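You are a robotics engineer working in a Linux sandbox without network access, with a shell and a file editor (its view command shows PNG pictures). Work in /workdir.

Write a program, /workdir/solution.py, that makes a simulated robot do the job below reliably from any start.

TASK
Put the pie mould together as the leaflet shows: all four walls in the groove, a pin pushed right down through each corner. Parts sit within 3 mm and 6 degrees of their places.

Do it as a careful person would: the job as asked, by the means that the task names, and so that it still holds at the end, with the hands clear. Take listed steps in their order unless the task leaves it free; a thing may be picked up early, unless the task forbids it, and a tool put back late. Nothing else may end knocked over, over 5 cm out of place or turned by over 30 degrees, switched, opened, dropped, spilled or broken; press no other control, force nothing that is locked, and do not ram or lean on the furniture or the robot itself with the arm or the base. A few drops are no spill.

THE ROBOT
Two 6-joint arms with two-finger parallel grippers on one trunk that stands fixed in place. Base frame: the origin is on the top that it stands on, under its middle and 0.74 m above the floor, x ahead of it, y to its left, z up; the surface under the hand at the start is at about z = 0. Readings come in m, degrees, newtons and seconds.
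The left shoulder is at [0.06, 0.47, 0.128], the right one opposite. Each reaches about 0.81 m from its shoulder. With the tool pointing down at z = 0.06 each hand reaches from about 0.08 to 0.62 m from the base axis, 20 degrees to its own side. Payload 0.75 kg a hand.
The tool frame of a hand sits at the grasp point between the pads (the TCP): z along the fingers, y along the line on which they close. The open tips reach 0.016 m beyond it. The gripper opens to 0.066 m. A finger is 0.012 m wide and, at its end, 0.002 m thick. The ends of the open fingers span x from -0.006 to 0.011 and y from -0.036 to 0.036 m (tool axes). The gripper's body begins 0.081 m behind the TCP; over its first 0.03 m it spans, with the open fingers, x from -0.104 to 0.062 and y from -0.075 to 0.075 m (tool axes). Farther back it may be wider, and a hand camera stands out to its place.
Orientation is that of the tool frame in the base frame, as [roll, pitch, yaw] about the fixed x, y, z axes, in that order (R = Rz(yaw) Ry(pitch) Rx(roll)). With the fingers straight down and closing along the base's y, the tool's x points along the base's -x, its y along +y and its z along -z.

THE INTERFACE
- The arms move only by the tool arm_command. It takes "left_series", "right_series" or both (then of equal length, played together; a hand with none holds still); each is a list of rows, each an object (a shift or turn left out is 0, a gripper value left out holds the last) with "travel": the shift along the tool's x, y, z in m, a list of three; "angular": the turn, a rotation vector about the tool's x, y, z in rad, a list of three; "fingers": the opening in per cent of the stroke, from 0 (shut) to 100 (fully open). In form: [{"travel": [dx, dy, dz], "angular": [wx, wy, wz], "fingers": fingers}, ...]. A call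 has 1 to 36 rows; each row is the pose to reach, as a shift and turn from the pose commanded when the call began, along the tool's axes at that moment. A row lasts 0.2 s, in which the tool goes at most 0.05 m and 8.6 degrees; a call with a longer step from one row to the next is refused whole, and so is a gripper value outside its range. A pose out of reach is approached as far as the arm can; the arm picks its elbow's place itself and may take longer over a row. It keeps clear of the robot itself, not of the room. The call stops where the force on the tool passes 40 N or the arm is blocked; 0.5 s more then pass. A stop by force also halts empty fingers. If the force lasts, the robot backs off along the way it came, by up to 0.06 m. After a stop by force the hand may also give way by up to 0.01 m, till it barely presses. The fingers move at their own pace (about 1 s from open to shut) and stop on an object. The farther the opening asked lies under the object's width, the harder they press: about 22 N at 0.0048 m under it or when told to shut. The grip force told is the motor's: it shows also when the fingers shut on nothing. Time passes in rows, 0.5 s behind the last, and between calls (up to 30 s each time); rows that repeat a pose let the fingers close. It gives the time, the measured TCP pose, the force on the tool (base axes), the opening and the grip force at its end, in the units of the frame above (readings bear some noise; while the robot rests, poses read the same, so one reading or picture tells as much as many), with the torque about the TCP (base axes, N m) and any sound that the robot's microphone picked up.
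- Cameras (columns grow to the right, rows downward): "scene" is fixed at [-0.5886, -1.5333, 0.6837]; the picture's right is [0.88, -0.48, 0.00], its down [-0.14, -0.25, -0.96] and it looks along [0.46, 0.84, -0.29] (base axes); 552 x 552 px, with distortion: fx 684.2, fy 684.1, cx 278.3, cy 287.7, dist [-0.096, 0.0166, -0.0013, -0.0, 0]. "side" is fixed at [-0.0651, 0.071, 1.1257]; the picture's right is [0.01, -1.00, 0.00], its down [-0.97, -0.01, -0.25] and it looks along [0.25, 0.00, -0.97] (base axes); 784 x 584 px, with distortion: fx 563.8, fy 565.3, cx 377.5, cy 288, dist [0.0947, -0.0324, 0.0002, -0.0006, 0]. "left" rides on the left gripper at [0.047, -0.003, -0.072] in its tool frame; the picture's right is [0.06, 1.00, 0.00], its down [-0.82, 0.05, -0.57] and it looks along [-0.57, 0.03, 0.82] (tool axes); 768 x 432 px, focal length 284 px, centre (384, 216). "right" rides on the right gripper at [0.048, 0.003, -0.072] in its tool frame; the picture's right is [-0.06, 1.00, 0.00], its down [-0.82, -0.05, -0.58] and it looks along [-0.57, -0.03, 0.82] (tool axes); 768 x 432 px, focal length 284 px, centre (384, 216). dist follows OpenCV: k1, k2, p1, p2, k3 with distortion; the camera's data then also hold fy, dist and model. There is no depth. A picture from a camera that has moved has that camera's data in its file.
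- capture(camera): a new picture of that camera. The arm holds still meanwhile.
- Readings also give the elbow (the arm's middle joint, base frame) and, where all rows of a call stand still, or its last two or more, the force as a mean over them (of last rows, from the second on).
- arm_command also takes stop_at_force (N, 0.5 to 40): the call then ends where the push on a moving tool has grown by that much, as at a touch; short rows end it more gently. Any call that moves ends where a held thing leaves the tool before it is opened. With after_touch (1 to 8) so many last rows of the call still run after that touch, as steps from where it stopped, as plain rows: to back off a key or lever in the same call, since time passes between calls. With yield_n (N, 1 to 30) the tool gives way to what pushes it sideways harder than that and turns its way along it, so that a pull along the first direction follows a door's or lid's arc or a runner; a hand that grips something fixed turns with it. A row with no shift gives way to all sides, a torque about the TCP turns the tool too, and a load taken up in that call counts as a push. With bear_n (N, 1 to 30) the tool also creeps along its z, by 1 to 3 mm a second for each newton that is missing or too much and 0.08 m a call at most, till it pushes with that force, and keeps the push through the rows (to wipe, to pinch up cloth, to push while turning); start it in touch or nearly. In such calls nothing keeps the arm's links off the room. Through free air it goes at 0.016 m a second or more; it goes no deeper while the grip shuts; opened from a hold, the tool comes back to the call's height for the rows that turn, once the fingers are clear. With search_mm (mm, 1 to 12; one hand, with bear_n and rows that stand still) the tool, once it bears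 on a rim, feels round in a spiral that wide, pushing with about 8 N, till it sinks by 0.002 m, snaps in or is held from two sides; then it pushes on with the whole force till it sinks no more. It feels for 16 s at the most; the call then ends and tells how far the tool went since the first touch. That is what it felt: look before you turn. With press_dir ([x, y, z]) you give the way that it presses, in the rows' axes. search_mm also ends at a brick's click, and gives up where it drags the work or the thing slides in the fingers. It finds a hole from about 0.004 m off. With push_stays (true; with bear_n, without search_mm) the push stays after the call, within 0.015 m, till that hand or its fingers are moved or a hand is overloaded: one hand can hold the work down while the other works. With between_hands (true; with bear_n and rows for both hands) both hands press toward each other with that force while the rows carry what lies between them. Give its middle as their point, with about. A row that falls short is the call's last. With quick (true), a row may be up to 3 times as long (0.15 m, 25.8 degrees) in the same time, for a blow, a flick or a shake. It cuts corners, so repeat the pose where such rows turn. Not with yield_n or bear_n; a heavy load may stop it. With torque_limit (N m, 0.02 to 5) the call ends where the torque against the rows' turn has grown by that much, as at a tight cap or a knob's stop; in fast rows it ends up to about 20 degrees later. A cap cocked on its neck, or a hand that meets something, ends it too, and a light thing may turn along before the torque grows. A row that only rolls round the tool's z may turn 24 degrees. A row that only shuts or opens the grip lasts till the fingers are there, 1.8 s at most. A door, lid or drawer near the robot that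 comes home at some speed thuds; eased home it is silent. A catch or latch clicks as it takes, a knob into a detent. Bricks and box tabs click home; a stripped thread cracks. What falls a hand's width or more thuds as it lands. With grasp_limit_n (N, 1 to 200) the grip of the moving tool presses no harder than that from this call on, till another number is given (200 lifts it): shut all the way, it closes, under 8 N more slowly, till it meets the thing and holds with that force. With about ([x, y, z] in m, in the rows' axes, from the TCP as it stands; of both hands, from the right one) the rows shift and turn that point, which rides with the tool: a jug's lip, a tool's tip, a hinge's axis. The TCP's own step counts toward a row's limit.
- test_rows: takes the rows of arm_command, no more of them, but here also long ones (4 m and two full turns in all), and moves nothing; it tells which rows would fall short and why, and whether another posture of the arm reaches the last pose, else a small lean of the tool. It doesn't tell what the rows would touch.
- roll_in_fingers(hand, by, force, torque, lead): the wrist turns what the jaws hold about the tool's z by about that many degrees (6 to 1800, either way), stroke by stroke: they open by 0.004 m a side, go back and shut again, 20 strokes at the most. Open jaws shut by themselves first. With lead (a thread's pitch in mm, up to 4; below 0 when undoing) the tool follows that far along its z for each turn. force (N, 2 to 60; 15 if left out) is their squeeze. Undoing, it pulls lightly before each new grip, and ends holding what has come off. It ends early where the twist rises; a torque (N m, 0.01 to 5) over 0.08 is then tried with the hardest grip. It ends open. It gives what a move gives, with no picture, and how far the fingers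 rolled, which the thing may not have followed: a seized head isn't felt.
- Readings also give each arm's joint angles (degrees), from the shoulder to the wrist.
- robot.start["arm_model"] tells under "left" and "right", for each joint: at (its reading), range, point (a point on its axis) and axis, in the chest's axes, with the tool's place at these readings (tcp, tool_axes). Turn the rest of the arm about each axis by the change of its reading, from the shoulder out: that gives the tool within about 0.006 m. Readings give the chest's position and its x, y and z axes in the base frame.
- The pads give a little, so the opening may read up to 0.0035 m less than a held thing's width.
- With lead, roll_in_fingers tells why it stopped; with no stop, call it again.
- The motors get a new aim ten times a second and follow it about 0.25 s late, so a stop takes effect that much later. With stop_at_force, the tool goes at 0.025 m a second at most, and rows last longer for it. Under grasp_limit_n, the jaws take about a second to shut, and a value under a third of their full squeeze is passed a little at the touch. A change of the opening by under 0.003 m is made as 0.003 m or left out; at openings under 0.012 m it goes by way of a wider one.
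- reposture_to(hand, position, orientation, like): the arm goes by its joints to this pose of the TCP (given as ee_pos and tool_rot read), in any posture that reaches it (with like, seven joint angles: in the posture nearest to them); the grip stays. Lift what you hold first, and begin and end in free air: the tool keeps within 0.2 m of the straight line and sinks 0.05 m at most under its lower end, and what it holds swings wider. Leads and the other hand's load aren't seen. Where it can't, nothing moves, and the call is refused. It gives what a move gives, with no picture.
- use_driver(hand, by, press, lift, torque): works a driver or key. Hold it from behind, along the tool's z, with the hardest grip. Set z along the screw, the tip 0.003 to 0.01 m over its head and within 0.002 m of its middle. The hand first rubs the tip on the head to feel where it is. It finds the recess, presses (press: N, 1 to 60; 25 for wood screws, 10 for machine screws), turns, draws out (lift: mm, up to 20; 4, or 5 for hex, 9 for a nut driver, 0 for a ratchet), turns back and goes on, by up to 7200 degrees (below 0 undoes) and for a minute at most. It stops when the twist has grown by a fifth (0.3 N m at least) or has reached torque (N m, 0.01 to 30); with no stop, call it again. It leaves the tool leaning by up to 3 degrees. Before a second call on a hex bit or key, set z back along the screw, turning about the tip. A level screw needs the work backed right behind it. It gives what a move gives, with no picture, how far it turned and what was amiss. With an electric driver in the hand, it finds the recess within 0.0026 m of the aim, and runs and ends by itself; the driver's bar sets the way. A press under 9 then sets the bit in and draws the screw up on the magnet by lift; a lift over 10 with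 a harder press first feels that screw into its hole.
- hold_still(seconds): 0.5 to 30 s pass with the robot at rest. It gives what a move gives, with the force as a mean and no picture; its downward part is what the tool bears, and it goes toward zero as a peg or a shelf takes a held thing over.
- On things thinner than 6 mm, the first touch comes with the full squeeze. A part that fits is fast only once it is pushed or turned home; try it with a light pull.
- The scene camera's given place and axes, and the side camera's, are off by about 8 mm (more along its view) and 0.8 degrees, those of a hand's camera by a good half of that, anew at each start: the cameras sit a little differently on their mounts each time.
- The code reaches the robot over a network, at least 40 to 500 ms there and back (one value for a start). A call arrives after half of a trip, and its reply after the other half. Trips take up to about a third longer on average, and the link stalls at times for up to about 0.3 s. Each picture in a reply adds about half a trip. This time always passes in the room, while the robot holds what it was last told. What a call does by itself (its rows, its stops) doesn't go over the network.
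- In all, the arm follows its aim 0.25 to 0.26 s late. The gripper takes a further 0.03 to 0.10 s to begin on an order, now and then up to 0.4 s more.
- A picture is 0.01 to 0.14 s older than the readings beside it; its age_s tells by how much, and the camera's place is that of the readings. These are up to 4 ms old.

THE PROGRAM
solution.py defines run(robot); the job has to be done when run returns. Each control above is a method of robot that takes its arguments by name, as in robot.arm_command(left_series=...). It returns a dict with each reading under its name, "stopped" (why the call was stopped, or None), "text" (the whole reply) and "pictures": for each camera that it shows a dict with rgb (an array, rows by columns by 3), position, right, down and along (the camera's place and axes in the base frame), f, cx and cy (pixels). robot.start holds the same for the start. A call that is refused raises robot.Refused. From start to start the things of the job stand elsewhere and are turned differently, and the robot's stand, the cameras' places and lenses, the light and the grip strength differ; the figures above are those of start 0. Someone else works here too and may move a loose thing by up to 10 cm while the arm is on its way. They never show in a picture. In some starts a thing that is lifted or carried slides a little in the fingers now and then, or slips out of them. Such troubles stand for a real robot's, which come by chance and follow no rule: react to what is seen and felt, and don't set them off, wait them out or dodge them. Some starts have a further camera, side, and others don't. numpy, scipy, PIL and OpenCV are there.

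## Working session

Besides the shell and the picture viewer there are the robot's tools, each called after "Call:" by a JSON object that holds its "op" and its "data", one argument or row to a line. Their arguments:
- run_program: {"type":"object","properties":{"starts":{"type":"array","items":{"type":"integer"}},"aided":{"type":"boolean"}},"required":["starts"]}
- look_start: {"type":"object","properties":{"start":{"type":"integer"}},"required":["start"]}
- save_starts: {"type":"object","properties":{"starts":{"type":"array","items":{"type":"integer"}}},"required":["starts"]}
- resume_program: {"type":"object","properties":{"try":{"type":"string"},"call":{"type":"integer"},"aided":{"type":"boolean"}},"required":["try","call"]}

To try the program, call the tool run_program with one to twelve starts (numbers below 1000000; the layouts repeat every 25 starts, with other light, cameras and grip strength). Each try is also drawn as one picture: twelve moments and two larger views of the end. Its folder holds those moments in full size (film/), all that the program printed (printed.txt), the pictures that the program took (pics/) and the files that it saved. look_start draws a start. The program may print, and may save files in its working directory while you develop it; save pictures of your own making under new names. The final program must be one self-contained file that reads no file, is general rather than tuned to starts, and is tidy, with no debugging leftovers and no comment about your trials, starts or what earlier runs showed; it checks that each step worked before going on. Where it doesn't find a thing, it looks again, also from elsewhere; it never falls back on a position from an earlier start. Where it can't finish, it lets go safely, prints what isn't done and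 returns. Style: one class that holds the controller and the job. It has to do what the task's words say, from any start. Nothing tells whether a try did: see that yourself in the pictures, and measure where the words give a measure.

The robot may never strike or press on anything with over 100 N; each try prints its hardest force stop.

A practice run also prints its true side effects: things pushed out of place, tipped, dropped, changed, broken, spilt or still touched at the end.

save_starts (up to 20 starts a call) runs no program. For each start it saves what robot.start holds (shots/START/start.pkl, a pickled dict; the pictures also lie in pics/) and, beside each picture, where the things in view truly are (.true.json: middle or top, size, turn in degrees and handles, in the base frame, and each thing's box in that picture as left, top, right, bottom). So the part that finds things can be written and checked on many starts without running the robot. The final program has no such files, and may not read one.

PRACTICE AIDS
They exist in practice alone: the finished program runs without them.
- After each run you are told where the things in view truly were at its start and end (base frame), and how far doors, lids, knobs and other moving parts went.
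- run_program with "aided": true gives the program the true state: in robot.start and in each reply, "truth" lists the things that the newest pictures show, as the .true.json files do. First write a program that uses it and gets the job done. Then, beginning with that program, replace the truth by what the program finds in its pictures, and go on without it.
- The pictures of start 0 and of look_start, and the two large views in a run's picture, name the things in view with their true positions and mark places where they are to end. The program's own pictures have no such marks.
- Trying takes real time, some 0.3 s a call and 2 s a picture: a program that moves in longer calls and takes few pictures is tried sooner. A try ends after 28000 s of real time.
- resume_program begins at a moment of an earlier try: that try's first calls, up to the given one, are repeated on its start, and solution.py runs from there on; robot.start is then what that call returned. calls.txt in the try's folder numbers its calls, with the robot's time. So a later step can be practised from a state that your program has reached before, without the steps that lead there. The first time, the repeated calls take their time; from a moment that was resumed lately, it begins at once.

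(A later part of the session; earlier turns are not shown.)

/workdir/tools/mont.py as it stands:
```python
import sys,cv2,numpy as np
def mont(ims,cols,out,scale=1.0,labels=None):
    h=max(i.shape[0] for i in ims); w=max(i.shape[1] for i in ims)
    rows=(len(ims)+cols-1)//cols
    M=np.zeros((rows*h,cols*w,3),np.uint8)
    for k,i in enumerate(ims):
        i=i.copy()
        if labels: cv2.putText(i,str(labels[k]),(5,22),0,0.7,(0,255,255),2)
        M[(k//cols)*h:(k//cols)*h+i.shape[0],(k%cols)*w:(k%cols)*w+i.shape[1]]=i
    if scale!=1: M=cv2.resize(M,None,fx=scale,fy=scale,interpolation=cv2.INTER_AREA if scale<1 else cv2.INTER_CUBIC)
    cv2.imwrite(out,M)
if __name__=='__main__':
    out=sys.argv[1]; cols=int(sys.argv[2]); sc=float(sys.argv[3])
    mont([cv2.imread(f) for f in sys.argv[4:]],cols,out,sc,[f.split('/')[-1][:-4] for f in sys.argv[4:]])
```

```bash
cd /workdir; cat src/a_geom.py src/b_shapes.py src/c_vision.py
```

```text
import math
from types import SimpleNamespace

import cv2
import numpy as np
from scipy.spatial.transform import Rotation

MM = 0.001
DEG = math.pi / 180
X, Y, Z = np.eye(3)
inv = np.linalg.inv
norm = np.linalg.norm


# ---------------------------------------------------------------- rigid motions

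def turn(vector):
    return cv2.Rodrigues(np.asarray(vector, float))[0]


def turn_vector(rotation):
    return Rotation.from_matrix(rotation).as_rotvec()


def frame(position=(0, 0, 0), rotation=np.eye(3)):
    pose = np.eye(4)
    pose[:3, :3], pose[:3, 3] = rotation, position
    return pose


def level(x, y, z=0.0, yaw=0.0):
    return frame((x, y, z), turn(Z * yaw))


def motion(six):
    return frame(six[:3], turn(six[3:]))


def six_of(pose):
    return np.r_[pose[:3, 3], turn_vector(pose[:3, :3])]


def carry(pose, points):
    return np.asarray(points) @ pose[:3, :3].T + pose[:3, 3]


def yaw_of(pose):
    return math.atan2(pose[1, 0], pose[0, 0])


def wrap(angle, period=2 * math.pi):
    return (angle + period / 2) % period - period / 2


def spread(shift, angle):
    """Standard deviations of a motion, from millimetres and degrees."""
    return np.r_[np.broadcast_to(shift, 3) * MM, np.broadcast_to(angle, 3) * DEG]


# ---------------------------------------------------------------- the parts, in millimetres

CORNER_X, CORNER_Y = 92.0, 37.0
GROOVE_FLOOR, BASE_TOP = 4.0, 14.0
WALL_HEIGHT, KNUCKLE_JOINT, KNUCKLE_RADIUS, MOUTH_RADIUS = 80.0, 45.0, 5.5, 4.25
RACK_TOP, RACK_SLOT = 12.0, 30.0
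BLOCK_TOP, BLOCK_FLOOR, BLOCK_HOLES = 36.0, 6.0, (-67.5, -22.5, 22.5, 67.5)
PIN_SHAFT, PIN_EYE, EYE_RADIUS = 78.0, 92.0, 12.0

# What an edge looks like from its inner side: less red than the table, lighter, darker, yellower, or just different.
SOLID, LIGHT, DARK, BRASS, ANY = range(5)
CHANNELS = np.array([(-0.6, 1.3, 0), (0, 0.5, 0.5), (-0.5, -0.3, -0.2), (0.3, 0.6, -1.2)], np.float32)


def edge(start, end, inward, kind, weight=1.0, step=3.0):
    """Samples of a straight edge, as rows of point, tangent, inward direction, kind and weight."""
    start, end = np.array(start, float), np.array(end, float)
    count = max(1, round(norm(end - start) / step))
    points = start + np.outer((np.arange(count) + 0.5) / count, end - start)
    rest = np.r_[(end - start) / norm(end - start), inward, kind, weight]
    return np.c_[points * MM, np.tile(rest, (count, 1))]


def circle(centre, radius, kind, weight=1.0, count=14):
    angle = np.arange(count) * 2 * math.pi / count
    out = np.c_[np.cos(angle), np.sin(angle), 0 * angle]
    return np.c_[(centre + radius * out) * MM, np.cross(Z, out), -out, np.tile((kind, weight), (count, 1))]


def oblong(half_x, half_y, z, kind, weight=1.0, gap=0.0, centre=(0, 0), step=3.0):
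    """The four edges of a level rectangle, stopping short of the corners by gap."""
    mid = np.r_[centre, z]
    return np.vstack([edge(mid + s * a * u - (b - gap) * v, mid + s * a * u + (b - gap) * v, -s * u, kind, weight, step)
                      for a, b, u, v in ((half_x, half_y, X, Y), (half_y, half_x, Y, X)) for s in (1, -1)])


def shape(edges=(), boxes=(), blocks=(), rods=(), eye=False):
    """Fixed edges; boxes that hide what lies behind them; blocks, rods and a pin's eye, which show their outline."""
    return SimpleNamespace(edges=np.vstack([np.zeros((0, 11)), *edges]), blocks=blocks, rods=rods, eye=eye,
                           boxes=np.array([*boxes, *blocks], float).reshape(-1, 2, 3) * MM)


def base_shape():
    x, y, z = CORNER_X, CORNER_Y, BASE_TOP
    edges = [oblong(106, 51, GROOVE_FLOOR, SOLID), oblong(x - 3.9, y - 3.9, z, ANY, 0.6, 6),
             oblong(x + 8.2, y + 8.2, z, ANY, 0.3, 14, step=4)]
    for sx in (1, -1):
        for sy in (1, -1):
            edges.append(circle((sx * x, sy * y, z), MOUTH_RADIUS, DARK))
    return shape(edges, [((-x - 8, -y - 8, 0), (x + 8, y + 8, z - 0.3))])


def wall_shape(half, low, high):
    """A wall standing on the middle of its lower edge, with a knuckle from low to high at each end."""
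    end, top = half - 6.5, WALL_HEIGHT
    edges, rods, boxes = [], [], [((-end, -1.3, 0.3), (end, 1.3, top - 0.3))]
    for s in (1, -1):
        edges += [edge((-end, s * 1.5, top), (end, s * 1.5, top), -s * Y, LIGHT),
                  circle((s * half, 0, high), KNUCKLE_RADIUS, LIGHT),
                  circle((s * half, 0, high), MOUTH_RADIUS, DARK, 0.7, 10)]
        if high < top:
            edges.append(edge((s * end, -1.5, top), (s * end, 1.5, top), -s * X, LIGHT, 1.5, 1.5))
        bare = (high + 3, top) if high < top else (11, low - 3)
        edges.append(edge((s * end, 0, bare[0]), (s * end, 0, bare[1]), -s * X, ANY, 0.15))
        rods.append((s * half, low, high, KNUCKLE_RADIUS, ANY, 0.3))
        boxes.append(((s * half - 4.2, -4.2, low), (s * half + 4.2, 4.2, high - 0.3)))
    edges.append(edge((2 - end, 0, 0), (end - 2, 0, 0), Z, ANY, 0.3))
    return shape(edges, boxes, rods=rods)


def rack_shape(half, rail):
    rails = [((-rail, y + a, RACK_TOP), (rail, y + b, 28.5)) for y in (RACK_SLOT, -RACK_SLOT) for a, b in ((-9, -2), (2, 9))]
    return shape(boxes=rails, blocks=[((-half, -60, 0), (half, 60, RACK_TOP))])


def block_shape():
    holes = [oblong(3.2, 3.2, BLOCK_TOP, DARK, 0.6, 0.6, (x, 0), 2.5) for x in BLOCK_HOLES]
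    return shape(holes, blocks=[((-90, -30, 0), (90, 30, BLOCK_TOP))])


def pin_shape():
    """A pin standing on its point, its eye in the x-z plane."""
    boxes = [((-1.5, -1.5, 3), (1.5, 1.5, PIN_SHAFT)), ((-3.7, -3.7, PIN_SHAFT + 0.3), (3.7, 3.7, PIN_SHAFT + 2.5)),
             ((-11, -1.2, PIN_EYE - 4), (-9, 1.2, PIN_EYE + 4)), ((9, -1.2, PIN_EYE - 4), (11, 1.2, PIN_EYE + 4))]
    return shape([circle((0, 0, PIN_SHAFT + 1.5), 5.0, BRASS, 0.6, 12)], boxes,
                 rods=[(0, 5, PIN_SHAFT, 2.0, BRASS, 1.0)], eye=True)


def finger_shape():
    """The outline of the fully open fingers as the hand's own camera sees it, in the tool frame."""
    lines = (((7.4, 33.05, 14.7), (-0.6, 33.05, 14.8), Y, 2.5, 1.0), ((-2.9, 33.5, 10.2), (-19.7, 38.05, -37.5), Y, 1.0, 2.5),
             ((9.0, 36.0, 12.6), (16.35, 50.5, -22.7), -X, 1.0, 2.0))
    return shape([edge(np.multiply(a, side), np.multiply(b, side), inward * side, DARK, weight, step)
                  for a, b, inward, weight, step in lines for side in ((1, 1, 1), (1, -1, 1))])


SHAPES = {'fingers': finger_shape(), 'base': base_shape(), 'narrow rack': rack_shape(43, 28.3), 'wide rack': rack_shape(95, 80),
          'pin block': block_shape(), 'short wall': wall_shape(CORNER_Y, 10.5, KNUCKLE_JOINT),
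          'long wall': wall_shape(CORNER_X, KNUCKLE_JOINT + 0.5, WALL_HEIGHT), 'pin': pin_shape()}


def outline(model, eye):
    """All edge samples of a shape for a camera at eye, given in the shape's frame."""
    rows, eye = [model.edges], eye / MM
    for corners in np.array(model.blocks, float).reshape(-1, 2, 3):
        facing = np.array([eye < corners[0], eye > corners[1]])
        for axis in range(3):
            a, b = (axis + 1) % 3, (axis + 2) % 3
            for i in (0, 1):
                for j in (0, 1):
                    if facing[i, a] != facing[j, b]:
                        ends = corners.copy()
                        ends[:, a], ends[:, b] = corners[i, a], corners[j, b]
                        rows.append(edge(*ends, corners.mean(0) - ends.mean(0), SOLID))
    for x, low, high, radius, kind, weight in model.rods:
        toward = (eye - x * X) * (1, 1, 0)
        side = np.cross(Z, toward) / max(norm(toward), 1e-6)
        for s in (1, -1):
            foot = x * X + s * radius * side
            rows.append(edge(foot + low * Z, foot + high * Z, -s * side, kind, weight))
    if model.eye:
        angle = np.radians(np.arange(-55, 236, 12))
        out = np.c_[np.cos(angle), 0 * angle, np.sin(angle)]
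        core, tangent = PIN_EYE * Z + (EYE_RADIUS - 2) * out, np.cross(Y, out)
        side = np.cross(tangent, eye - core)
        side /= norm(side, axis=1)[:, None]
        for s in (1, -1):
            rows.append(np.c_[(core + 2 * s * side) * MM, tangent, -s * side, np.tile((BRASS, 0.7), (len(core), 1))])
    return np.vstack(rows)


# ---------------------------------------------------------------- fitting shapes to pictures

EDGE_TRUST = 1.5


def make_view(picture):
    """A picture made ready for measuring: undistorted, with the dark arms and fingers masked."""
    rgb, f = np.ascontiguousarray(picture['rgb'][..., :3], np.uint8), picture['f']
    focal, centre = np.array([f, picture.get('fy', f)]), np.array([picture['cx'], picture['cy']]) - 0.5
    if picture.get('dist') is not None:
        matrix = np.array([[focal[0], 0, centre[0]], [0, focal[1], centre[1]], [0, 0, 1]])
        rgb = cv2.undistort(rgb, matrix, np.array(picture['dist'], float))
    image = cv2.GaussianBlur(rgb.astype(np.float32), (0, 0), 0.6)
    peak = image.max(2)
    dark = (peak < 0.33 * np.percentile(peak, 80)).astype(np.uint8)
    dark = cv2.morphologyEx(dark, cv2.MORPH_OPEN, np.ones((9, 9), np.uint8)) | (
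        dark & cv2.dilate(cv2.erode(dark, np.ones((9, 9), np.uint8)), np.ones((31, 31), np.uint8)))
    axes = Rotation.from_matrix(np.array([picture['right'], picture['down'], picture['along']], float).T).as_matrix()
    return SimpleNamespace(image=image, focal=focal, centre=centre, pose=frame(picture['position'], axes), maps=None,
                           dark=dark, blocked=cv2.dilate(dark, np.ones((5, 5), np.uint8)))


def pixels(view, points):
    return points[..., :2] / np.maximum(points[..., 2:], 1e-3) * view.focal + view.centre


def rays(view, uv):
    uv = np.asarray(uv, float)
    return np.concatenate([(uv - view.centre) / view.focal, np.ones(uv.shape[:-1] + (1,))], -1)


def sample(image, uv):
    uv = uv.astype(np.float32)
    return cv2.remap(image, uv[..., 0], uv[..., 1], cv2.INTER_LINEAR, borderMode=cv2.BORDER_REPLICATE)


def in_sight(view, uv, margin=3):
    height, width = view.blocked.shape
    inside = ((uv > margin) & (uv < (width - 1 - margin, height - 1 - margin))).all(-1)
    at = np.clip(np.rint(uv), 0, (width - 1, height - 1)).astype(int)
    return inside & (view.blocked[at[..., 1], at[..., 0]] == 0)


def hidden(points, scene):
    """Which points (camera frame) lie behind a box of the scene, a list of (name, pose in the camera frame)."""
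    result = np.zeros(len(points), bool)
    for name, pose in scene:
        boxes, back = SHAPES[name].boxes, inv(pose)
        way = points @ back[:3, :3].T + 1e-12
        reach = (boxes[None] - back[:3, 3]) / way[:, None, None]
        enter, leave = reach.min(2).max(2), reach.max(2).min(2)
        result |= ((enter < leave) & (leave > 0) & (enter < 1 - 0.7 * MM / norm(points, axis=1)[:, None])).any(1)
    return result


def samples_of(view, pose, members, others):
    """The unhidden edge samples of members, a list of (name, pose within pose), and how they move with pose."""
    placed = [(name, pose @ within) for name, within in members]
    rows = []
    for name, at in placed:
        row = outline(SHAPES[name], inv(at)[:3, 3])
        rows.append(np.c_[carry(at, row[:, :3]), row[:, 3:6] @ at[:3, :3].T, row[:, 6:9] @ at[:3, :3].T, row[:, 9:]])
    rows = np.vstack(rows)
    rows = rows[(rows[:, 2] > 0.02) & (np.abs(pixels(view, rows[:, :3]) - view.centre) < view.centre + 40).all(1)]
    rows = rows[~hidden(rows[:, :3], placed + others)]
    points = rows[:, :3]
    lens = (np.eye(3)[:2] - (points[:, :2] / points[:, 2:])[..., None] * Z) * view.focal[:, None] / points[:, 2:, None]
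    along, inward = np.einsum('nkc,nc->nk', lens, rows[:, 3:6]), np.einsum('nkc,nc->nk', lens, rows[:, 6:9])
    length = norm(along, axis=1) + 1e-9
    normal = along[:, ::-1] * (1, -1) / length[:, None]
    normal *= np.where((normal * inward).sum(1) < 0, -1, 1)[:, None]
    shift = lens @ pose[:3, :3]
    return SimpleNamespace(uv=pixels(view, points), normal=normal, kind=rows[:, 9].astype(int),
                           weight=rows[:, 10] * np.clip(length * MM, 0.1, 1.0),
                           slope=np.concatenate([shift, np.cross(carry(inv(pose), points)[:, None], shift)], 2))


def contrast(step, kind):
    """How much a colour step across an edge (samples, places, 3) looks like that kind of edge."""
    signed = np.einsum('npc,nc->np', step, CHANNELS[np.minimum(kind, BRASS)])
    return np.where((kind == ANY)[:, None], norm(step, axis=2) * 0.6, signed)


def find_edges(view, found, reach):
    """For each sample the offset along its normal to the likeliest edge, and that edge's clearness from 0 to 1."""
    if not len(found.uv):
        return np.zeros(0), np.zeros(0)
    places = np.arange(-reach - 1.5, reach + 1.51, 0.5)
    line = found.uv[:, None] + places[None, :, None] * found.normal[:, None]
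    along = found.normal[:, None, ::-1] * (1, -1)
    profile = (sample(view.image, line - along) + sample(view.image, line) + sample(view.image, line + along)) / 3
    response, places = contrast(profile[:, 2:] - profile[:, :-2], found.kind), places[1:-1]
    before, middle, after = response[:, :-2], response[:, 1:-1], response[:, 2:]
    clear = np.where((middle >= before) & (middle > after) & in_sight(view, line[:, 2:-2]),
                     np.clip((middle - 2) / (np.abs(middle) + 6), 0, 1), 0)
    best = (clear * np.exp(-(places[1:-1] / reach) ** 2)).argmax(1)
    a, b, c = (values[np.arange(len(best)), best] for values in (before, middle, after))
    offset = places[1:-1][best] + 0.5 * np.clip(0.5 * (a - c) / np.minimum(a - 2 * b + c, -1e-6), -0.5, 0.5)
    return offset, clear[np.arange(len(best)), best]


def edge_maps(view):
    """Half-size maps of how near each kind of edge lies, for 12 directions and three degrees of blur."""
    if view.maps is None:
        free = (1 - view.blocked).astype(np.float32)
        slopes = [[cv2.Sobel(view.image @ channel, -1, dx, 1 - dx, scale=1 / 8) * free for dx in (1, 0)]
                  for channel in CHANNELS]
        maps = np.array([[cv2.dilate(gx * math.cos(a) + gy * math.sin(a), np.ones((2, 2), np.uint8), anchor=(0, 0))[::2, ::2]
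                          for a in np.arange(12) * math.pi / 6] for gx, gy in slopes])
        maps = np.clip((maps - 2) / (np.abs(maps) + 8), 0, 1)
        either = maps[:BRASS].max(0)
        maps = np.array([*maps, np.maximum(either, np.roll(either, 6, 0))])
        maps = (maps * 255).astype(np.uint8).reshape(60, *maps.shape[2:])
        view.maps = [np.array([np.maximum(cv2.blur(cv2.dilate(m, np.ones((size, size), np.uint8)), (size, size)),
                                          view.blocked[::2, ::2] * 70) for m in maps]) for size in (5, 3, 1)]
    return view.maps


def rough_guesses(view, found, root, count):
    """The best few distinct motions, in units of the prior, from a random search over it."""
    random = np.random.default_rng(0)
    pick = random.random(len(found.uv)) * len(found.uv) < 260
    slope, weight = found.slope[pick] @ root, found.weight[pick]
    flat = slope.reshape(-1, 6)
    layer = found.kind[pick] * 12 + np.rint(np.arctan2(*found.normal[pick].T[::-1]) * 6 / math.pi).astype(int) % 12
    power, modes = np.linalg.eigh(flat.T @ flat / len(flat))
    swarm = random.normal(size=(5000, 6))
    swarm[0] = 0
    for blur, jitter in ((0, 4.0), (0, 2.5), (1, 1.5), (1, 1.0), (2, 0.0)):
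        maps = edge_maps(view)[blur]
        limit = np.array(maps.shape[:0:-1]) - 1
        at = np.clip(np.rint((found.uv[pick] + np.tensordot(swarm, slope, (1, 2))) / 2 - 0.25), 0, limit).astype(np.int32)
        inside = ((at > 0) & (at < limit)).all(2)
        score = np.where(inside, maps[layer, at[..., 1], at[..., 0]], 70) @ weight / 255 - 0.7 * (swarm ** 2).sum(1)
        swarm = swarm[np.argsort(-score)[:80]]
        if jitter:
            step = np.minimum(jitter / np.sqrt(np.maximum(power, 1e-9)), 0.5)
            swarm = np.r_[swarm, np.repeat(swarm, 20, 0) + (random.normal(size=(1600, 6)) * step) @ modes.T * 0.7]
    chosen = []
    for guess in swarm:
        if len(chosen) < count and all(np.sqrt(np.mean((flat @ (guess - other)) ** 2)) > 1.5 for other in chosen):
            chosen.append(guess)
    return chosen


def polish(view, pose, members, others, root, x, reaches):
    """Robust least squares on the distances between sampled and seen edges."""
    for reach in reaches:
        found = samples_of(view, pose @ motion(root @ x), members, others)
        offset, clear = find_edges(view, found, reach)
        rows, step = np.einsum('nkp,nk->np', found.slope, found.normal) @ root, 0 * x
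        for _ in range(6):
            trust = clear * found.weight / (1 + ((offset - rows @ step) / (0.3 * reach)) ** 2) * EDGE_TRUST / reach
            firmness = rows.T @ (rows * trust[:, None]) + np.eye(6)
            step = np.linalg.solve(firmness, rows.T @ (trust * offset) - x)
        x = x + step
    visible = found.weight * in_sight(view, found.uv)
    seen = visible.sum()
    match = (visible * clear * np.exp(-((offset - rows @ step) / 1.1) ** 2)).sum() / max(seen, 1e-6)
    return SimpleNamespace(x=x, pose=pose @ motion(root @ x), cover=root @ inv(firmness) @ root.T, seen=seen, match=match,
                           score=(match - 0.25) * seen - 1.5 * x @ x)


def fit(view, pose, members, others, cover):
    """Where a rigid group lies that is expected at pose (camera frame), give or take a motion of covariance cover."""
    root = np.linalg.cholesky(cover + 1e-12 * np.eye(6))
    found = samples_of(view, pose, members, others)
    starts = [np.zeros(6)] + (rough_guesses(view, found, root, 3) if len(found.uv) else [])
    best = max((polish(view, pose, members, others, root, x, (4, 3, 2)) for x in starts), key=lambda result: result.score)
    return polish(view, pose, members, others, root, best.x, (2, 1.5, 1.5))
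```

```bash
cd /workdir; cat src/d_arm.py src/e_core.py
```

```text
# ---------------------------------------------------------------- the arms

SHOULDERS = {'left': np.array([0.06, 0.47, 0.128]), 'right': np.array([0.06, -0.47, 0.128])}
UPPER_ARM, FOREARM, HAND_LENGTH = np.array([0.06, 0, 0.3]), 0.3, 0.1997
JOINT_LIMITS = np.radians([(-175, -104, 2, -175, -105, -175), (175, 70, 178, 175, 126, 175)])


def links(hand, q):
    """The frames of the elbow, the wrist and the tool for six joint angles."""
    upper = turn(Z * q[0]) @ turn(Y * q[1])
    elbow = frame(SHOULDERS[hand] + upper @ UPPER_ARM, upper @ turn(Y * q[2]))
    wrist = elbow @ frame(Z * FOREARM, turn(Z * q[3]) @ turn(Y * q[4]))
    return elbow, wrist, wrist @ level(0, 0, HAND_LENGTH, q[5])


def forward(hand, q):
    return links(hand, q)[2]


def backward(hand, pose):
    """The joint angles for a tool pose, elbow up and wrist bent down; the nearest stretch if it is out of reach."""
    wrist = pose[:3, 3] - HAND_LENGTH * pose[:3, 2] - SHOULDERS[hand]
    span, upper, crook = norm(wrist), norm(UPPER_ARM), math.atan2(UPPER_ARM[0], UPPER_ARM[2])
    bend = math.acos(np.clip((span ** 2 - upper ** 2 - FOREARM ** 2) / (2 * upper * FOREARM), -1, 1))
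    lean = math.atan2(norm(wrist[:2]), wrist[2]) - math.atan2(FOREARM * math.sin(bend), upper + FOREARM * math.cos(bend))
    waist = math.atan2(wrist[1], wrist[0])
    rest = (turn(Z * waist) @ turn(Y * (lean + bend))).T @ pose[:3, :3]
    return np.array([waist, lean - crook, bend + crook, math.atan2(rest[1, 2], rest[0, 2]),
                     math.acos(np.clip(rest[2, 2], -1, 1)), math.atan2(rest[2, 1], -rest[2, 0])])


def friction_band(hand, q):
    """How far each joint's aim may differ from its angle before it moves; the shoulder's grows with the reach."""
    reach = norm((forward(hand, q)[:3, 3] - SHOULDERS[hand])[:2])
    return np.radians([0.25, 0.05 + 1.25 * reach, 0.45, 0.08, 0.06, 0.2])


def eased(steps):
    """Shares of a way in about that many even steps, with a gentle end."""
    sizes = np.r_[np.ones(int(steps) + 1), 0.6, 0.25]
    return np.cumsum(sizes) / sizes.sum()


# ---------------------------------------------------------------- the controller and the job

HANDS = ('left', 'right')
OTHER = {'left': 'right', 'right': 'left'}
STROKE = 0.066
JOINT_ERROR = np.radians([1.5, 1.5, 2, 2.5, 2.5, 2.5])
POSTURE_ERROR = spread(1.3, 0.7)
STATION_ERROR = spread((25, 25, 0.1), (0.05, 0.05, 5))
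NUDGE = spread((2, 2, 0), (0, 0, 1.2))


class MouldJob:
    """Keeps one joint estimate of the arms' errors and of all things' poses, and builds the mould with it."""

    def __init__(self, robot):
        self.robot = robot
        self.things, self.mean, self.cover = {}, np.zeros(0), np.zeros((0, 0))
        self.arms = {}
        for hand in HANDS:
            arm = self.arms[hand] = SimpleNamespace(load=None)
            self.read(hand, robot.start)
            arm.aim, arm.leads = arm.q, np.outer((-1, 1), friction_band(hand, arm.q))
            self.attach(hand + ' joints', None, frame(), JOINT_ERROR)
            self.attach(hand, hand + ' joints', frame(), POSTURE_ERROR)
            self.attach(hand + ' fingers', hand, frame(), np.zeros(6))

    # ------------------------------------------------------------ the estimate

    def attach(self, name, parent, within, sigma, model=None, pivot=None):
        """Say that a thing lies at a pose within its parent, give or take a motion about the pivot."""
        if name not in self.things:
            self.things[name] = SimpleNamespace(at=np.arange(6) + len(self.mean), model=model)
            self.mean, self.cover = np.pad(self.mean, (0, 6)), np.pad(self.cover, (0, 6))
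        thing = self.things[name]
        thing.parent, thing.before = parent, within if pivot is None else pivot
        thing.after = inv(thing.before) @ within
        self.mean[thing.at] = self.cover[thing.at] = self.cover[:, thing.at] = 0
        self.doubt(name, sigma)

    def doubt(self, name, sigma):
        at = self.things[name].at
        self.cover[at, at] += sigma ** 2

    def pose(self, name, state=None):
        state, thing = self.mean if state is None else state, self.things[name]
        if name.endswith(' joints'):
            hand = name.split()[0]
            return forward(hand, self.arms[hand].q + state[thing.at])
        within = thing.before @ motion(state[thing.at]) @ thing.after
        return within if thing.parent is None else self.pose(thing.parent, state) @ within

    def between(self, origin, name, state=None):
        return inv(self.pose(origin, state)) @ self.pose(name, state)

    def lineage(self, name):
        return [] if name is None else [name] + self.lineage(self.things[name].parent)

    def sensitivity(self, origin, name):
        """How the pose of a thing, seen from another, changes with the state."""
        back, slope = inv(self.between(origin, name)), np.zeros((6, len(self.mean)))
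        for link in set(self.lineage(origin)) ^ set(self.lineage(name)):
            for index in self.things[link].at:
                state = self.mean.copy()
                state[index] += 1e-4
                slope[:, index] = six_of(back @ self.between(origin, name, state)) / 1e-4
        return slope

    def observe(self, view, name, group=(), least=0.35):
        """Fit a thing, with a group of things that go with it, to a view; take the result in if it matches well."""
        pose, slope = self.between(view.camera, name), self.sensitivity(view.camera, name)
        expected = slope @ self.cover @ slope.T + np.diag(spread(0.1, 0.04) ** 2)
        members = [(self.things[member].model, self.between(name, member)) for member in (name, *group)]
        others = [(thing.model, self.between(view.camera, other)) for other, thing in self.things.items()
                  if thing.model and other != name and other not in group]
        result = fit(view, pose, members, others, expected)
        result.good = result.match >= least and result.seen >= 8
        if result.good:
            gain = self.cover @ slope.T @ inv(expected)
            for _ in range(3):
                self.mean += gain @ six_of(inv(self.between(view.camera, name)) @ result.pose)
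            self.cover -= gain @ (expected - result.cover) @ gain.T
        return result

    # ------------------------------------------------------------ the cameras

    def look(self, camera):
        view = make_view(self.robot.capture(camera=camera)['pictures'][camera])
        view.camera = camera + ' camera'
        if view.camera not in self.things:
            if camera in HANDS:
                mount = inv(forward(camera, self.arms[camera].q)) @ view.pose
                self.attach(view.camera, camera, mount, spread((4, 4, 9), 0.5))
            else:
                self.attach(view.camera, None, view.pose, spread((6, 6, 12), 0.8))
        return view

    def calibrate(self, hand):
        """Find how the camera sits on the hand from the outline of the open fingers."""
        view = self.look(hand)
        view.blocked[:] = 0
        self.things[hand + ' fingers'].model = 'fingers'
        return self.observe(view, hand + ' fingers', least=0.5).good

    # ------------------------------------------------------------ moving

    def read(self, hand, reply):
        arm = self.arms[hand]
        rotation = Rotation.from_euler('xyz', reply[hand + '_tool_rot'], degrees=True).as_matrix()
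        arm.q = backward(hand, frame(reply[hand + '_ee_pos'], rotation))
        arm.width, arm.force = reply[hand + '_width'], np.array(reply[hand + '_force'])

    def command(self, hand, aims, opening=None, **options):
        """Send rows of joint aims, and let the hand's own error fade with the way that it went."""
        arm, rows = self.arms[hand], []
        back, before = inv(forward(hand, arm.aim)), arm.q
        for aim in aims:
            step = six_of(back @ forward(hand, aim)).tolist()
            rows.append({'travel': step[:3], 'angular': step[3:]})
            if opening is not None:
                rows[-1]['fingers'] = min(100.0, 100 * opening / STROKE)
        reply = self.robot.arm_command(**{hand + '_series': rows}, **options)
        self.read(hand, reply)
        arm.aim = arm.q + arm.leads.mean(0) if reply['stopped'] else aims[-1]
        kept, at = math.exp(-norm(arm.q - before) / 0.8), self.things[hand].at
        self.mean[at] *= kept
        self.cover[at] *= kept
        self.cover[:, at] *= kept
        self.doubt(hand, POSTURE_ERROR * math.sqrt(1 - kept ** 2) + spread(0.05, 0.03))
        return reply['stopped']

    def joints_for(self, hand, pose):
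        """The joint readings at which the tool truly has a pose."""
        own = motion(self.mean[self.things[hand].at])
        return backward(hand, pose @ inv(own)) - self.mean[self.things[hand + ' joints'].at]

    def follow(self, hand, path, opening=None, free=True, **options):
        """Go through joint readings, leading each joint by its friction. In free air, learn the leads from the miss."""
        arm, aims, joints = self.arms[hand], [], np.arange(6)
        anchor, lead, way = arm.q, arm.aim - arm.q, np.zeros(6, int)
        widening = friction_band(hand, path[-1]) - friction_band(hand, arm.q)
        arm.leads = arm.leads + np.outer((-1, 1), widening)
        moved, far = np.zeros(6, bool), np.abs(path[-1] - arm.q) > 1.5 * DEG
        for q in path:
            going = np.abs(q - anchor) > 0.06 * DEG
            way, anchor, moved = np.where(going, q > anchor, way), np.where(going, q, anchor), moved | going
            lead = np.where(going, arm.leads[way, joints], lead)
            aims.append(q + lead)
        for first in range(0, len(aims), 36):
            stopped = self.command(hand, aims[first:first + 36], opening, **options)
            if stopped:
                return stopped
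        if free:
            error = np.where(moved, arm.aim - arm.q - arm.leads[way, joints], 0)
            arm.leads[way, joints] += error
            middle = arm.leads[way, joints] - (2 * way - 1) * friction_band(hand, arm.q)
            arm.leads = np.where(far, middle + np.outer((-1, 1), friction_band(hand, arm.q)), arm.leads)
        return None

    def line(self, hand, goal, pace=0.02):
        """Joint readings along a straight line of the tool, at most pace apart."""
        start = self.pose(hand)
        shift, swing = goal[:3, 3] - start[:3, 3], turn_vector(goal[:3, :3] @ start[:3, :3].T)
        return [self.joints_for(hand, frame(start[:3, 3] + share * shift, turn(share * swing) @ start[:3, :3]))
                for share in eased(max(norm(shift) / pace, norm(swing) / (6 * DEG)))]

    def miss(self, hand, goal, reach=0.0):
        """How far the tool is from a goal: the shift of a point reach beyond it, and 100 mm for each radian."""
        error = inv(goal) @ self.pose(hand)
        return norm(carry(error, Z * reach) - Z * reach) + 0.05 * norm(turn_vector(error[:3, :3]))

    def settle(self, hand, goal, within=1.0 * MM, reach=0.0, pace=0.02, opening=None):
        """Go straight to a pose in free air, and correct till the readings put the tool there."""
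        for _ in range(5):
            if self.follow(hand, self.line(hand, goal, pace), opening):
                return False
            if self.miss(hand, goal, reach) < within:
                return True
        return False

    def trim(self, hand, goal, point, within=0.4 * MM):
        """Bring a point of the tool frame over its place at the goal, and the tool to its heading, by the wrist alone."""
        def error(pose):
            return np.r_[(carry(pose, point) - carry(goal, point))[:2], 0.05 * turn_vector(pose[:3, :3] @ goal[:3, :3].T)[2]]

        arm = self.arms[hand]
        for _ in range(4):
            now = self.pose(hand)
            if norm(error(now)) < within:
                return True
            back = inv(forward(hand, arm.q)) 
            slope = np.array([error(now @ back @ forward(hand, arm.q + step)) - error(now) for step in np.eye(6)[3:] * 1e-4])
            change = np.r_[0, 0, 0, np.linalg.solve(slope.T / 1e-4, -error(now))]
            self.follow(hand, [arm.q + share * change for share in eased(0)])
        return norm(error(self.pose(hand))) < 2 * within

    def grip(self, hand, opening):
        self.command(hand, [self.arms[hand].aim] * 4, opening)
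```

```bash
cd /workdir; cat tools/dv.py tools/xl3.py tools/exp2.py tools/lay.py; cat solution.py
```

```text
import sys,json,pickle,time,glob,os
sys.path.insert(0,'/workdir/tools')
from mont import mont
for _f in sorted(glob.glob('/workdir/src/[a-e]_*.py')): exec(compile(open(_f).read(),_f,'exec'))
np.set_printoptions(precision=2,suppress=True,linewidth=200)
def pic(f):
    j=json.load(open(f[:-4]+'.json')); j['rgb']=cv2.imread(f)[...,::-1]; return j
def canvas(view,sc=2):
    im=np.clip(view.image,0,255).astype('u1')[...,::-1].copy()
    im[view.blocked>0]=(im[view.blocked>0]*.7+(50,0,0)).astype('u1')
    return cv2.resize(im,None,fx=sc,fy=sc,interpolation=cv2.INTER_CUBIC)
def dots(im,view,pose,members,others,sc=2):
    s=samples_of(view,pose,members,others); o,c=find_edges(view,s,1.5)
    for u,oo,cc,v in zip(s.uv,o,c,in_sight(view,s.uv)):
        if v:
            u=(u+.5)*sc-.5
            cv2.circle(im,(int(u[0]*8),int(u[1]*8)),7,(0,255,0) if cc>.25 and abs(oo)<1 else (255,0,255),-1,cv2.LINE_AA,3)
    return im
def mm(six): return np.r_[six[:3]*1000,six[3:]/DEG].round(2)
def rpose(r,h): return frame(r[h+'_ee_pos'],Rotation.from_euler('xyz',r[h+'_tool_rot'],degrees=True).as_matrix())
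def down(yaw,tilt=0): return turn(Z*yaw*DEG)@turn(-Y*tilt*DEG)@np.diag([-1.,1,-1])
from dv import *
class Dev(MouldJob):
    n=0
    def observe(s,view,name,group=(),least=.35):
        before=s.between(view.camera,name); t=time.time()
        r=MouldJob.observe(s,view,name,group,least)
        if not hasattr(view,'im'): s.n+=1; view.im=canvas(view); view.n=s.n
        members=[(s.things[m].model,s.between(name,m)) for m in (name,*group)]
        others=[(t_.model,s.between(view.camera,o)) for o,t_ in s.things.items() if t_.model and o!=name and o not in group]
        dots(view.im,view,r.pose,members,others); cv2.imwrite(f'o{view.n:03d}.jpg',view.im)
        print(f'  o{view.n} {view.camera[0]} {name} m {r.match:.2f} n {r.seen:.0f} |x| {norm(r.x):.1f} d',mm(six_of(inv(before)@r.pose)),'sd',mm(np.sqrt(np.diag(r.cover))),f'{time.time()-t:.1f}s')
        return r
    def follow(s,hand,path,*a,**k):
        r=MouldJob.follow(s,hand,path,*a,**k); A=s.arms[hand]; P=forward(hand,A.q); G=forward(hand,path[-1])
        print(f'    f {hand[0]} {len(path)} err',mm(np.r_[carry(P,Z*.08)-carry(G,Z*.08),turn_vector(P[:3,:3]@G[:3,:3].T)]).round(1),'dq',((A.q-path[-1])/DEG),A.force,A.width,r or '')
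        return r
    def stations(s,L):
        from lay import things
        t=things(L)
        for n,k in (('base','mould base'),('narrow rack',)*2,('wide rack',)*2,('pin block',)*2):
            s.attach(n,None,level(*t[k][0]['centre'][:2],0,t[k][0]['yaw']*DEG) if k in t else level(.034,-.169,0,-95*DEG),STATION_ERROR*.3,n)
        for i,y in enumerate((1,-1)):
            s.attach(f'short {i}','narrow rack',level(0,y*.03,.012),spread((1.5,.5,.2),(1.5,.2,1)),'short wall')
            s.attach(f'long {i}','wide rack',level(0,y*.03,.012),spread((1.5,.5,.2),(1.5,.2,.5)),'long wall')
        for i,x in enumerate(BLOCK_HOLES): s.attach(f'pin {i}','pin block',level(x*MM,0,.006),spread((1,1,.2),(2,2,5)),'pin')
    def kids(s,n): return [k for k,t in s.things.items() if t.parent==n and t.model]
    def go(s,h,p,R,**k): return s.settle(h,frame(p,R),**{'within':.003,'pace':.03,**k})
    def truth(s,name,c='side'):
        t=[(x['centre'],x['yaw'],x['tilt']) for x in s.robot.capture(camera=c).get('truth',[]) if x['name']==name]; print('truth',name,t); return t
    def trim(s,h,goal,point,within=.0004):
        r=MouldJob.trim(s,h,goal,point,within); P=s.pose(h)
        print('   trim',r,mm(np.r_[carry(P,point)-carry(goal,point),turn_vector(P[:3,:3]@goal[:3,:3].T)])); return r
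import sys; sys.path.insert(0,'/workdir/tools')
from xl3 import *
def run(robot):
    s=Dev(robot); h='right'
    for k in HANDS: s.calibrate(k)
    s.stations(0)
    s.go(h,[.25,-.33,.2],down(90))
    w='short 1'; G=lambda z: s.pose(w)@frame((0,0,z),down(180))
    s.settle(h,G(.12),.003,opening=.04); v=s.look(h); s.observe(v,'narrow rack',s.kids('narrow rack'))
    s.settle(h,G(.078),.002); v=s.look(h); s.observe(v,'narrow rack',s.kids('narrow rack')); s.observe(v,w)
    s.trim(h,G(.078),Z*.01)
    s.grip(h,0); s.grip(h,0); print('width',s.arms[h].width); s.doubt(w,spread(1,1)); s.doubt(h,spread(.5,.3)); s.doubt('narrow rack',NUDGE)
    s.attach(w,h,s.between(h,w),spread((2,1,2),(1,2,1)),pivot=frame()); s.doubt(h,spread(.5,.3))
    s.follow(h,s.line(h,frame(Z*.11)@s.pose(h),.01),free=False)
    v=s.look(h); s.observe(v,w)
    s.go('left',[.25,.25,.25],down(-90))
    s.go('left',[.17,.09,.14],down(-90,25))
    s.go(h,[.2,-.15,.19],down(90)); s.go(h,[.17,-.07,.17],down(0))
    seat=level(-.092,0,.004,-90*DEG)
    def T(dz):
        a=[s.pose('base')@seat@level(0,0,dz,k*math.pi)@s.between(w,h) for k in (0,1)]
        return min(a,key=lambda g:s.miss(h,g))
    def see(cams=HANDS):
        for c in cams:
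            v=s.look(c); s.observe(v,'base'); s.observe(v,w)
        a=[inv(seat)@s.between('base',w)@level(0,0,0,k*math.pi) for k in (0,1)]
        print('REL',mm(six_of(max(a,key=np.trace))))
    s.settle(h,T(.04),.003,.07); see([h])
    for trial,dz in enumerate((-.001,.001,-.004,0.003)):
        s.settle(h,T(.028),.0015,.07)
        s.settle(h,T(.015),.003,.07,pace=.004); see([h])
        s.trim(h,T(.015),Z*.078)
        s.follow(h,s.line(h,frame(Z*(dz-(s.pose(w)[2,3]-.004)))@s.pose(h),.003),free=False); s.doubt('base',NUDGE); s.doubt(h,spread(.5,.3)); s.doubt(w,spread(.5,.5))
        see([h])
        s.attach(w,'base',s.between('base',w),spread((1,1,2),(4,1,1)))
        s.grip(h,.025); see([h]); s.truth('short mould wall','left')
        g=T0=s.pose(h); s.follow(h,s.line(h,frame(Z*.04)@s.pose(h),.01))
        s.doubt(w,spread((1,1,1),(4,1,1))); see([h]); s.truth('short mould wall','left')
        if trial==3: break
        g=min([s.pose('base')@seat@frame((0,0,.078),down(180*k)) for k in (0,1)],key=lambda g:s.miss(h,g))
        s.settle(h,g,.002); s.trim(h,g,Z*.01); s.grip(h,0); s.grip(h,0)
        s.attach(w,h,inv(frame((0,0,.078),down(0))),spread((2,1,2),(1,2,1)),pivot=frame())
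        s.follow(h,s.line(h,frame(Z*.04)@s.pose(h),.01),free=False); s.doubt('base',NUDGE); see([h])
import json,glob,numpy as np
def things(i):
    out={}
    for c in ('side','scene','left','right'):
        for j in (i,i+25):
            try: t=json.load(open(f'/workdir/shots/{j}/pics/000_{c}.true.json'))['things']
            except Exception: continue
            d={}
            for x in t: d.setdefault(x['name'],[]).append(x)
            for k,v in d.items():
                if len(v)>len(out.get(k,[])): out[k]=v
    return out
if __name__=='__main__':
  S={'L':np.array([.06,.47]),'R':np.array([.06,-.47])}
  for i in range(25):
    t=things(i); b=t['mould base'][0]; a=np.radians(b['yaw']); R=np.array([[np.cos(a),-np.sin(a)],[np.sin(a),np.cos(a)]]); c=np.array(b['centre'][:2])
    s=f"{i:2d} base {c} {b['yaw']:5.0f} "
    for n,pl in (('short mould wall',[(92,0),(-92,0)]),('long mould wall',[(0,37),(0,-37)]),('corner pin',[(92,37),(92,-37),(-92,37),(-92,-37)])):
        p=np.array([x['centre'][:2] for x in t[n]]); h='L' if p[:,1].mean()>0 else 'R'; o='R' if h=='L' else 'L'
        d=np.linalg.norm(p-S[h],axis=1); d2=np.linalg.norm(p-S[o],axis=1)
        q=c+np.array(pl)@R.T/1000; e=np.linalg.norm(q-S[h],axis=1)
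        s+=f"| {n[:5]} {h} pick {d.min():.2f}-{d.max():.2f} (o {d2.min():.2f}) put {e.min():.2f}-{e.max():.2f} "
    print(s, t.get('leaflet',[{'centre':0}])[0]['centre'])
  print(t['pin block'])
import sys; sys.path.insert(0,'/workdir/tools')
from xl3 import *
def run(robot):
    s=MouldJob(robot); h='right'; A=s.arms[h]
    s.follow(h,s.line(h,frame((.25,-.3,.22),down(60)),.03))
    s.follow(h,s.line(h,frame((.16,-.05,.13),down(90)),.03))
    s.follow(h,s.line(h,frame((.16,-.05,.10),down(90)),.004))
    q0=A.q.copy(); a0=A.aim.copy(); p0=s.pose(h)
    def step(d,n=3):
        old=A.aim.copy(); s.command(h,[old+np.array(d)*DEG*(k+1)/n for k in range(n)])
        print('aim',(A.aim-a0)/DEG,'q',(A.q-q0)/DEG,'tip',(carry(s.pose(h),Z*.08)-carry(p0,Z*.08))*1000)
    for i in range(4): step([0]*6)
    for j in (4,3):
        for sg in (1,-1):
            for i in range(7): step(np.eye(6)[j]*.1*sg)
    for j in (1,2):
        for sg in (1,-1):
            for i in range(8): step(np.eye(6)[j]*.25*sg)
```

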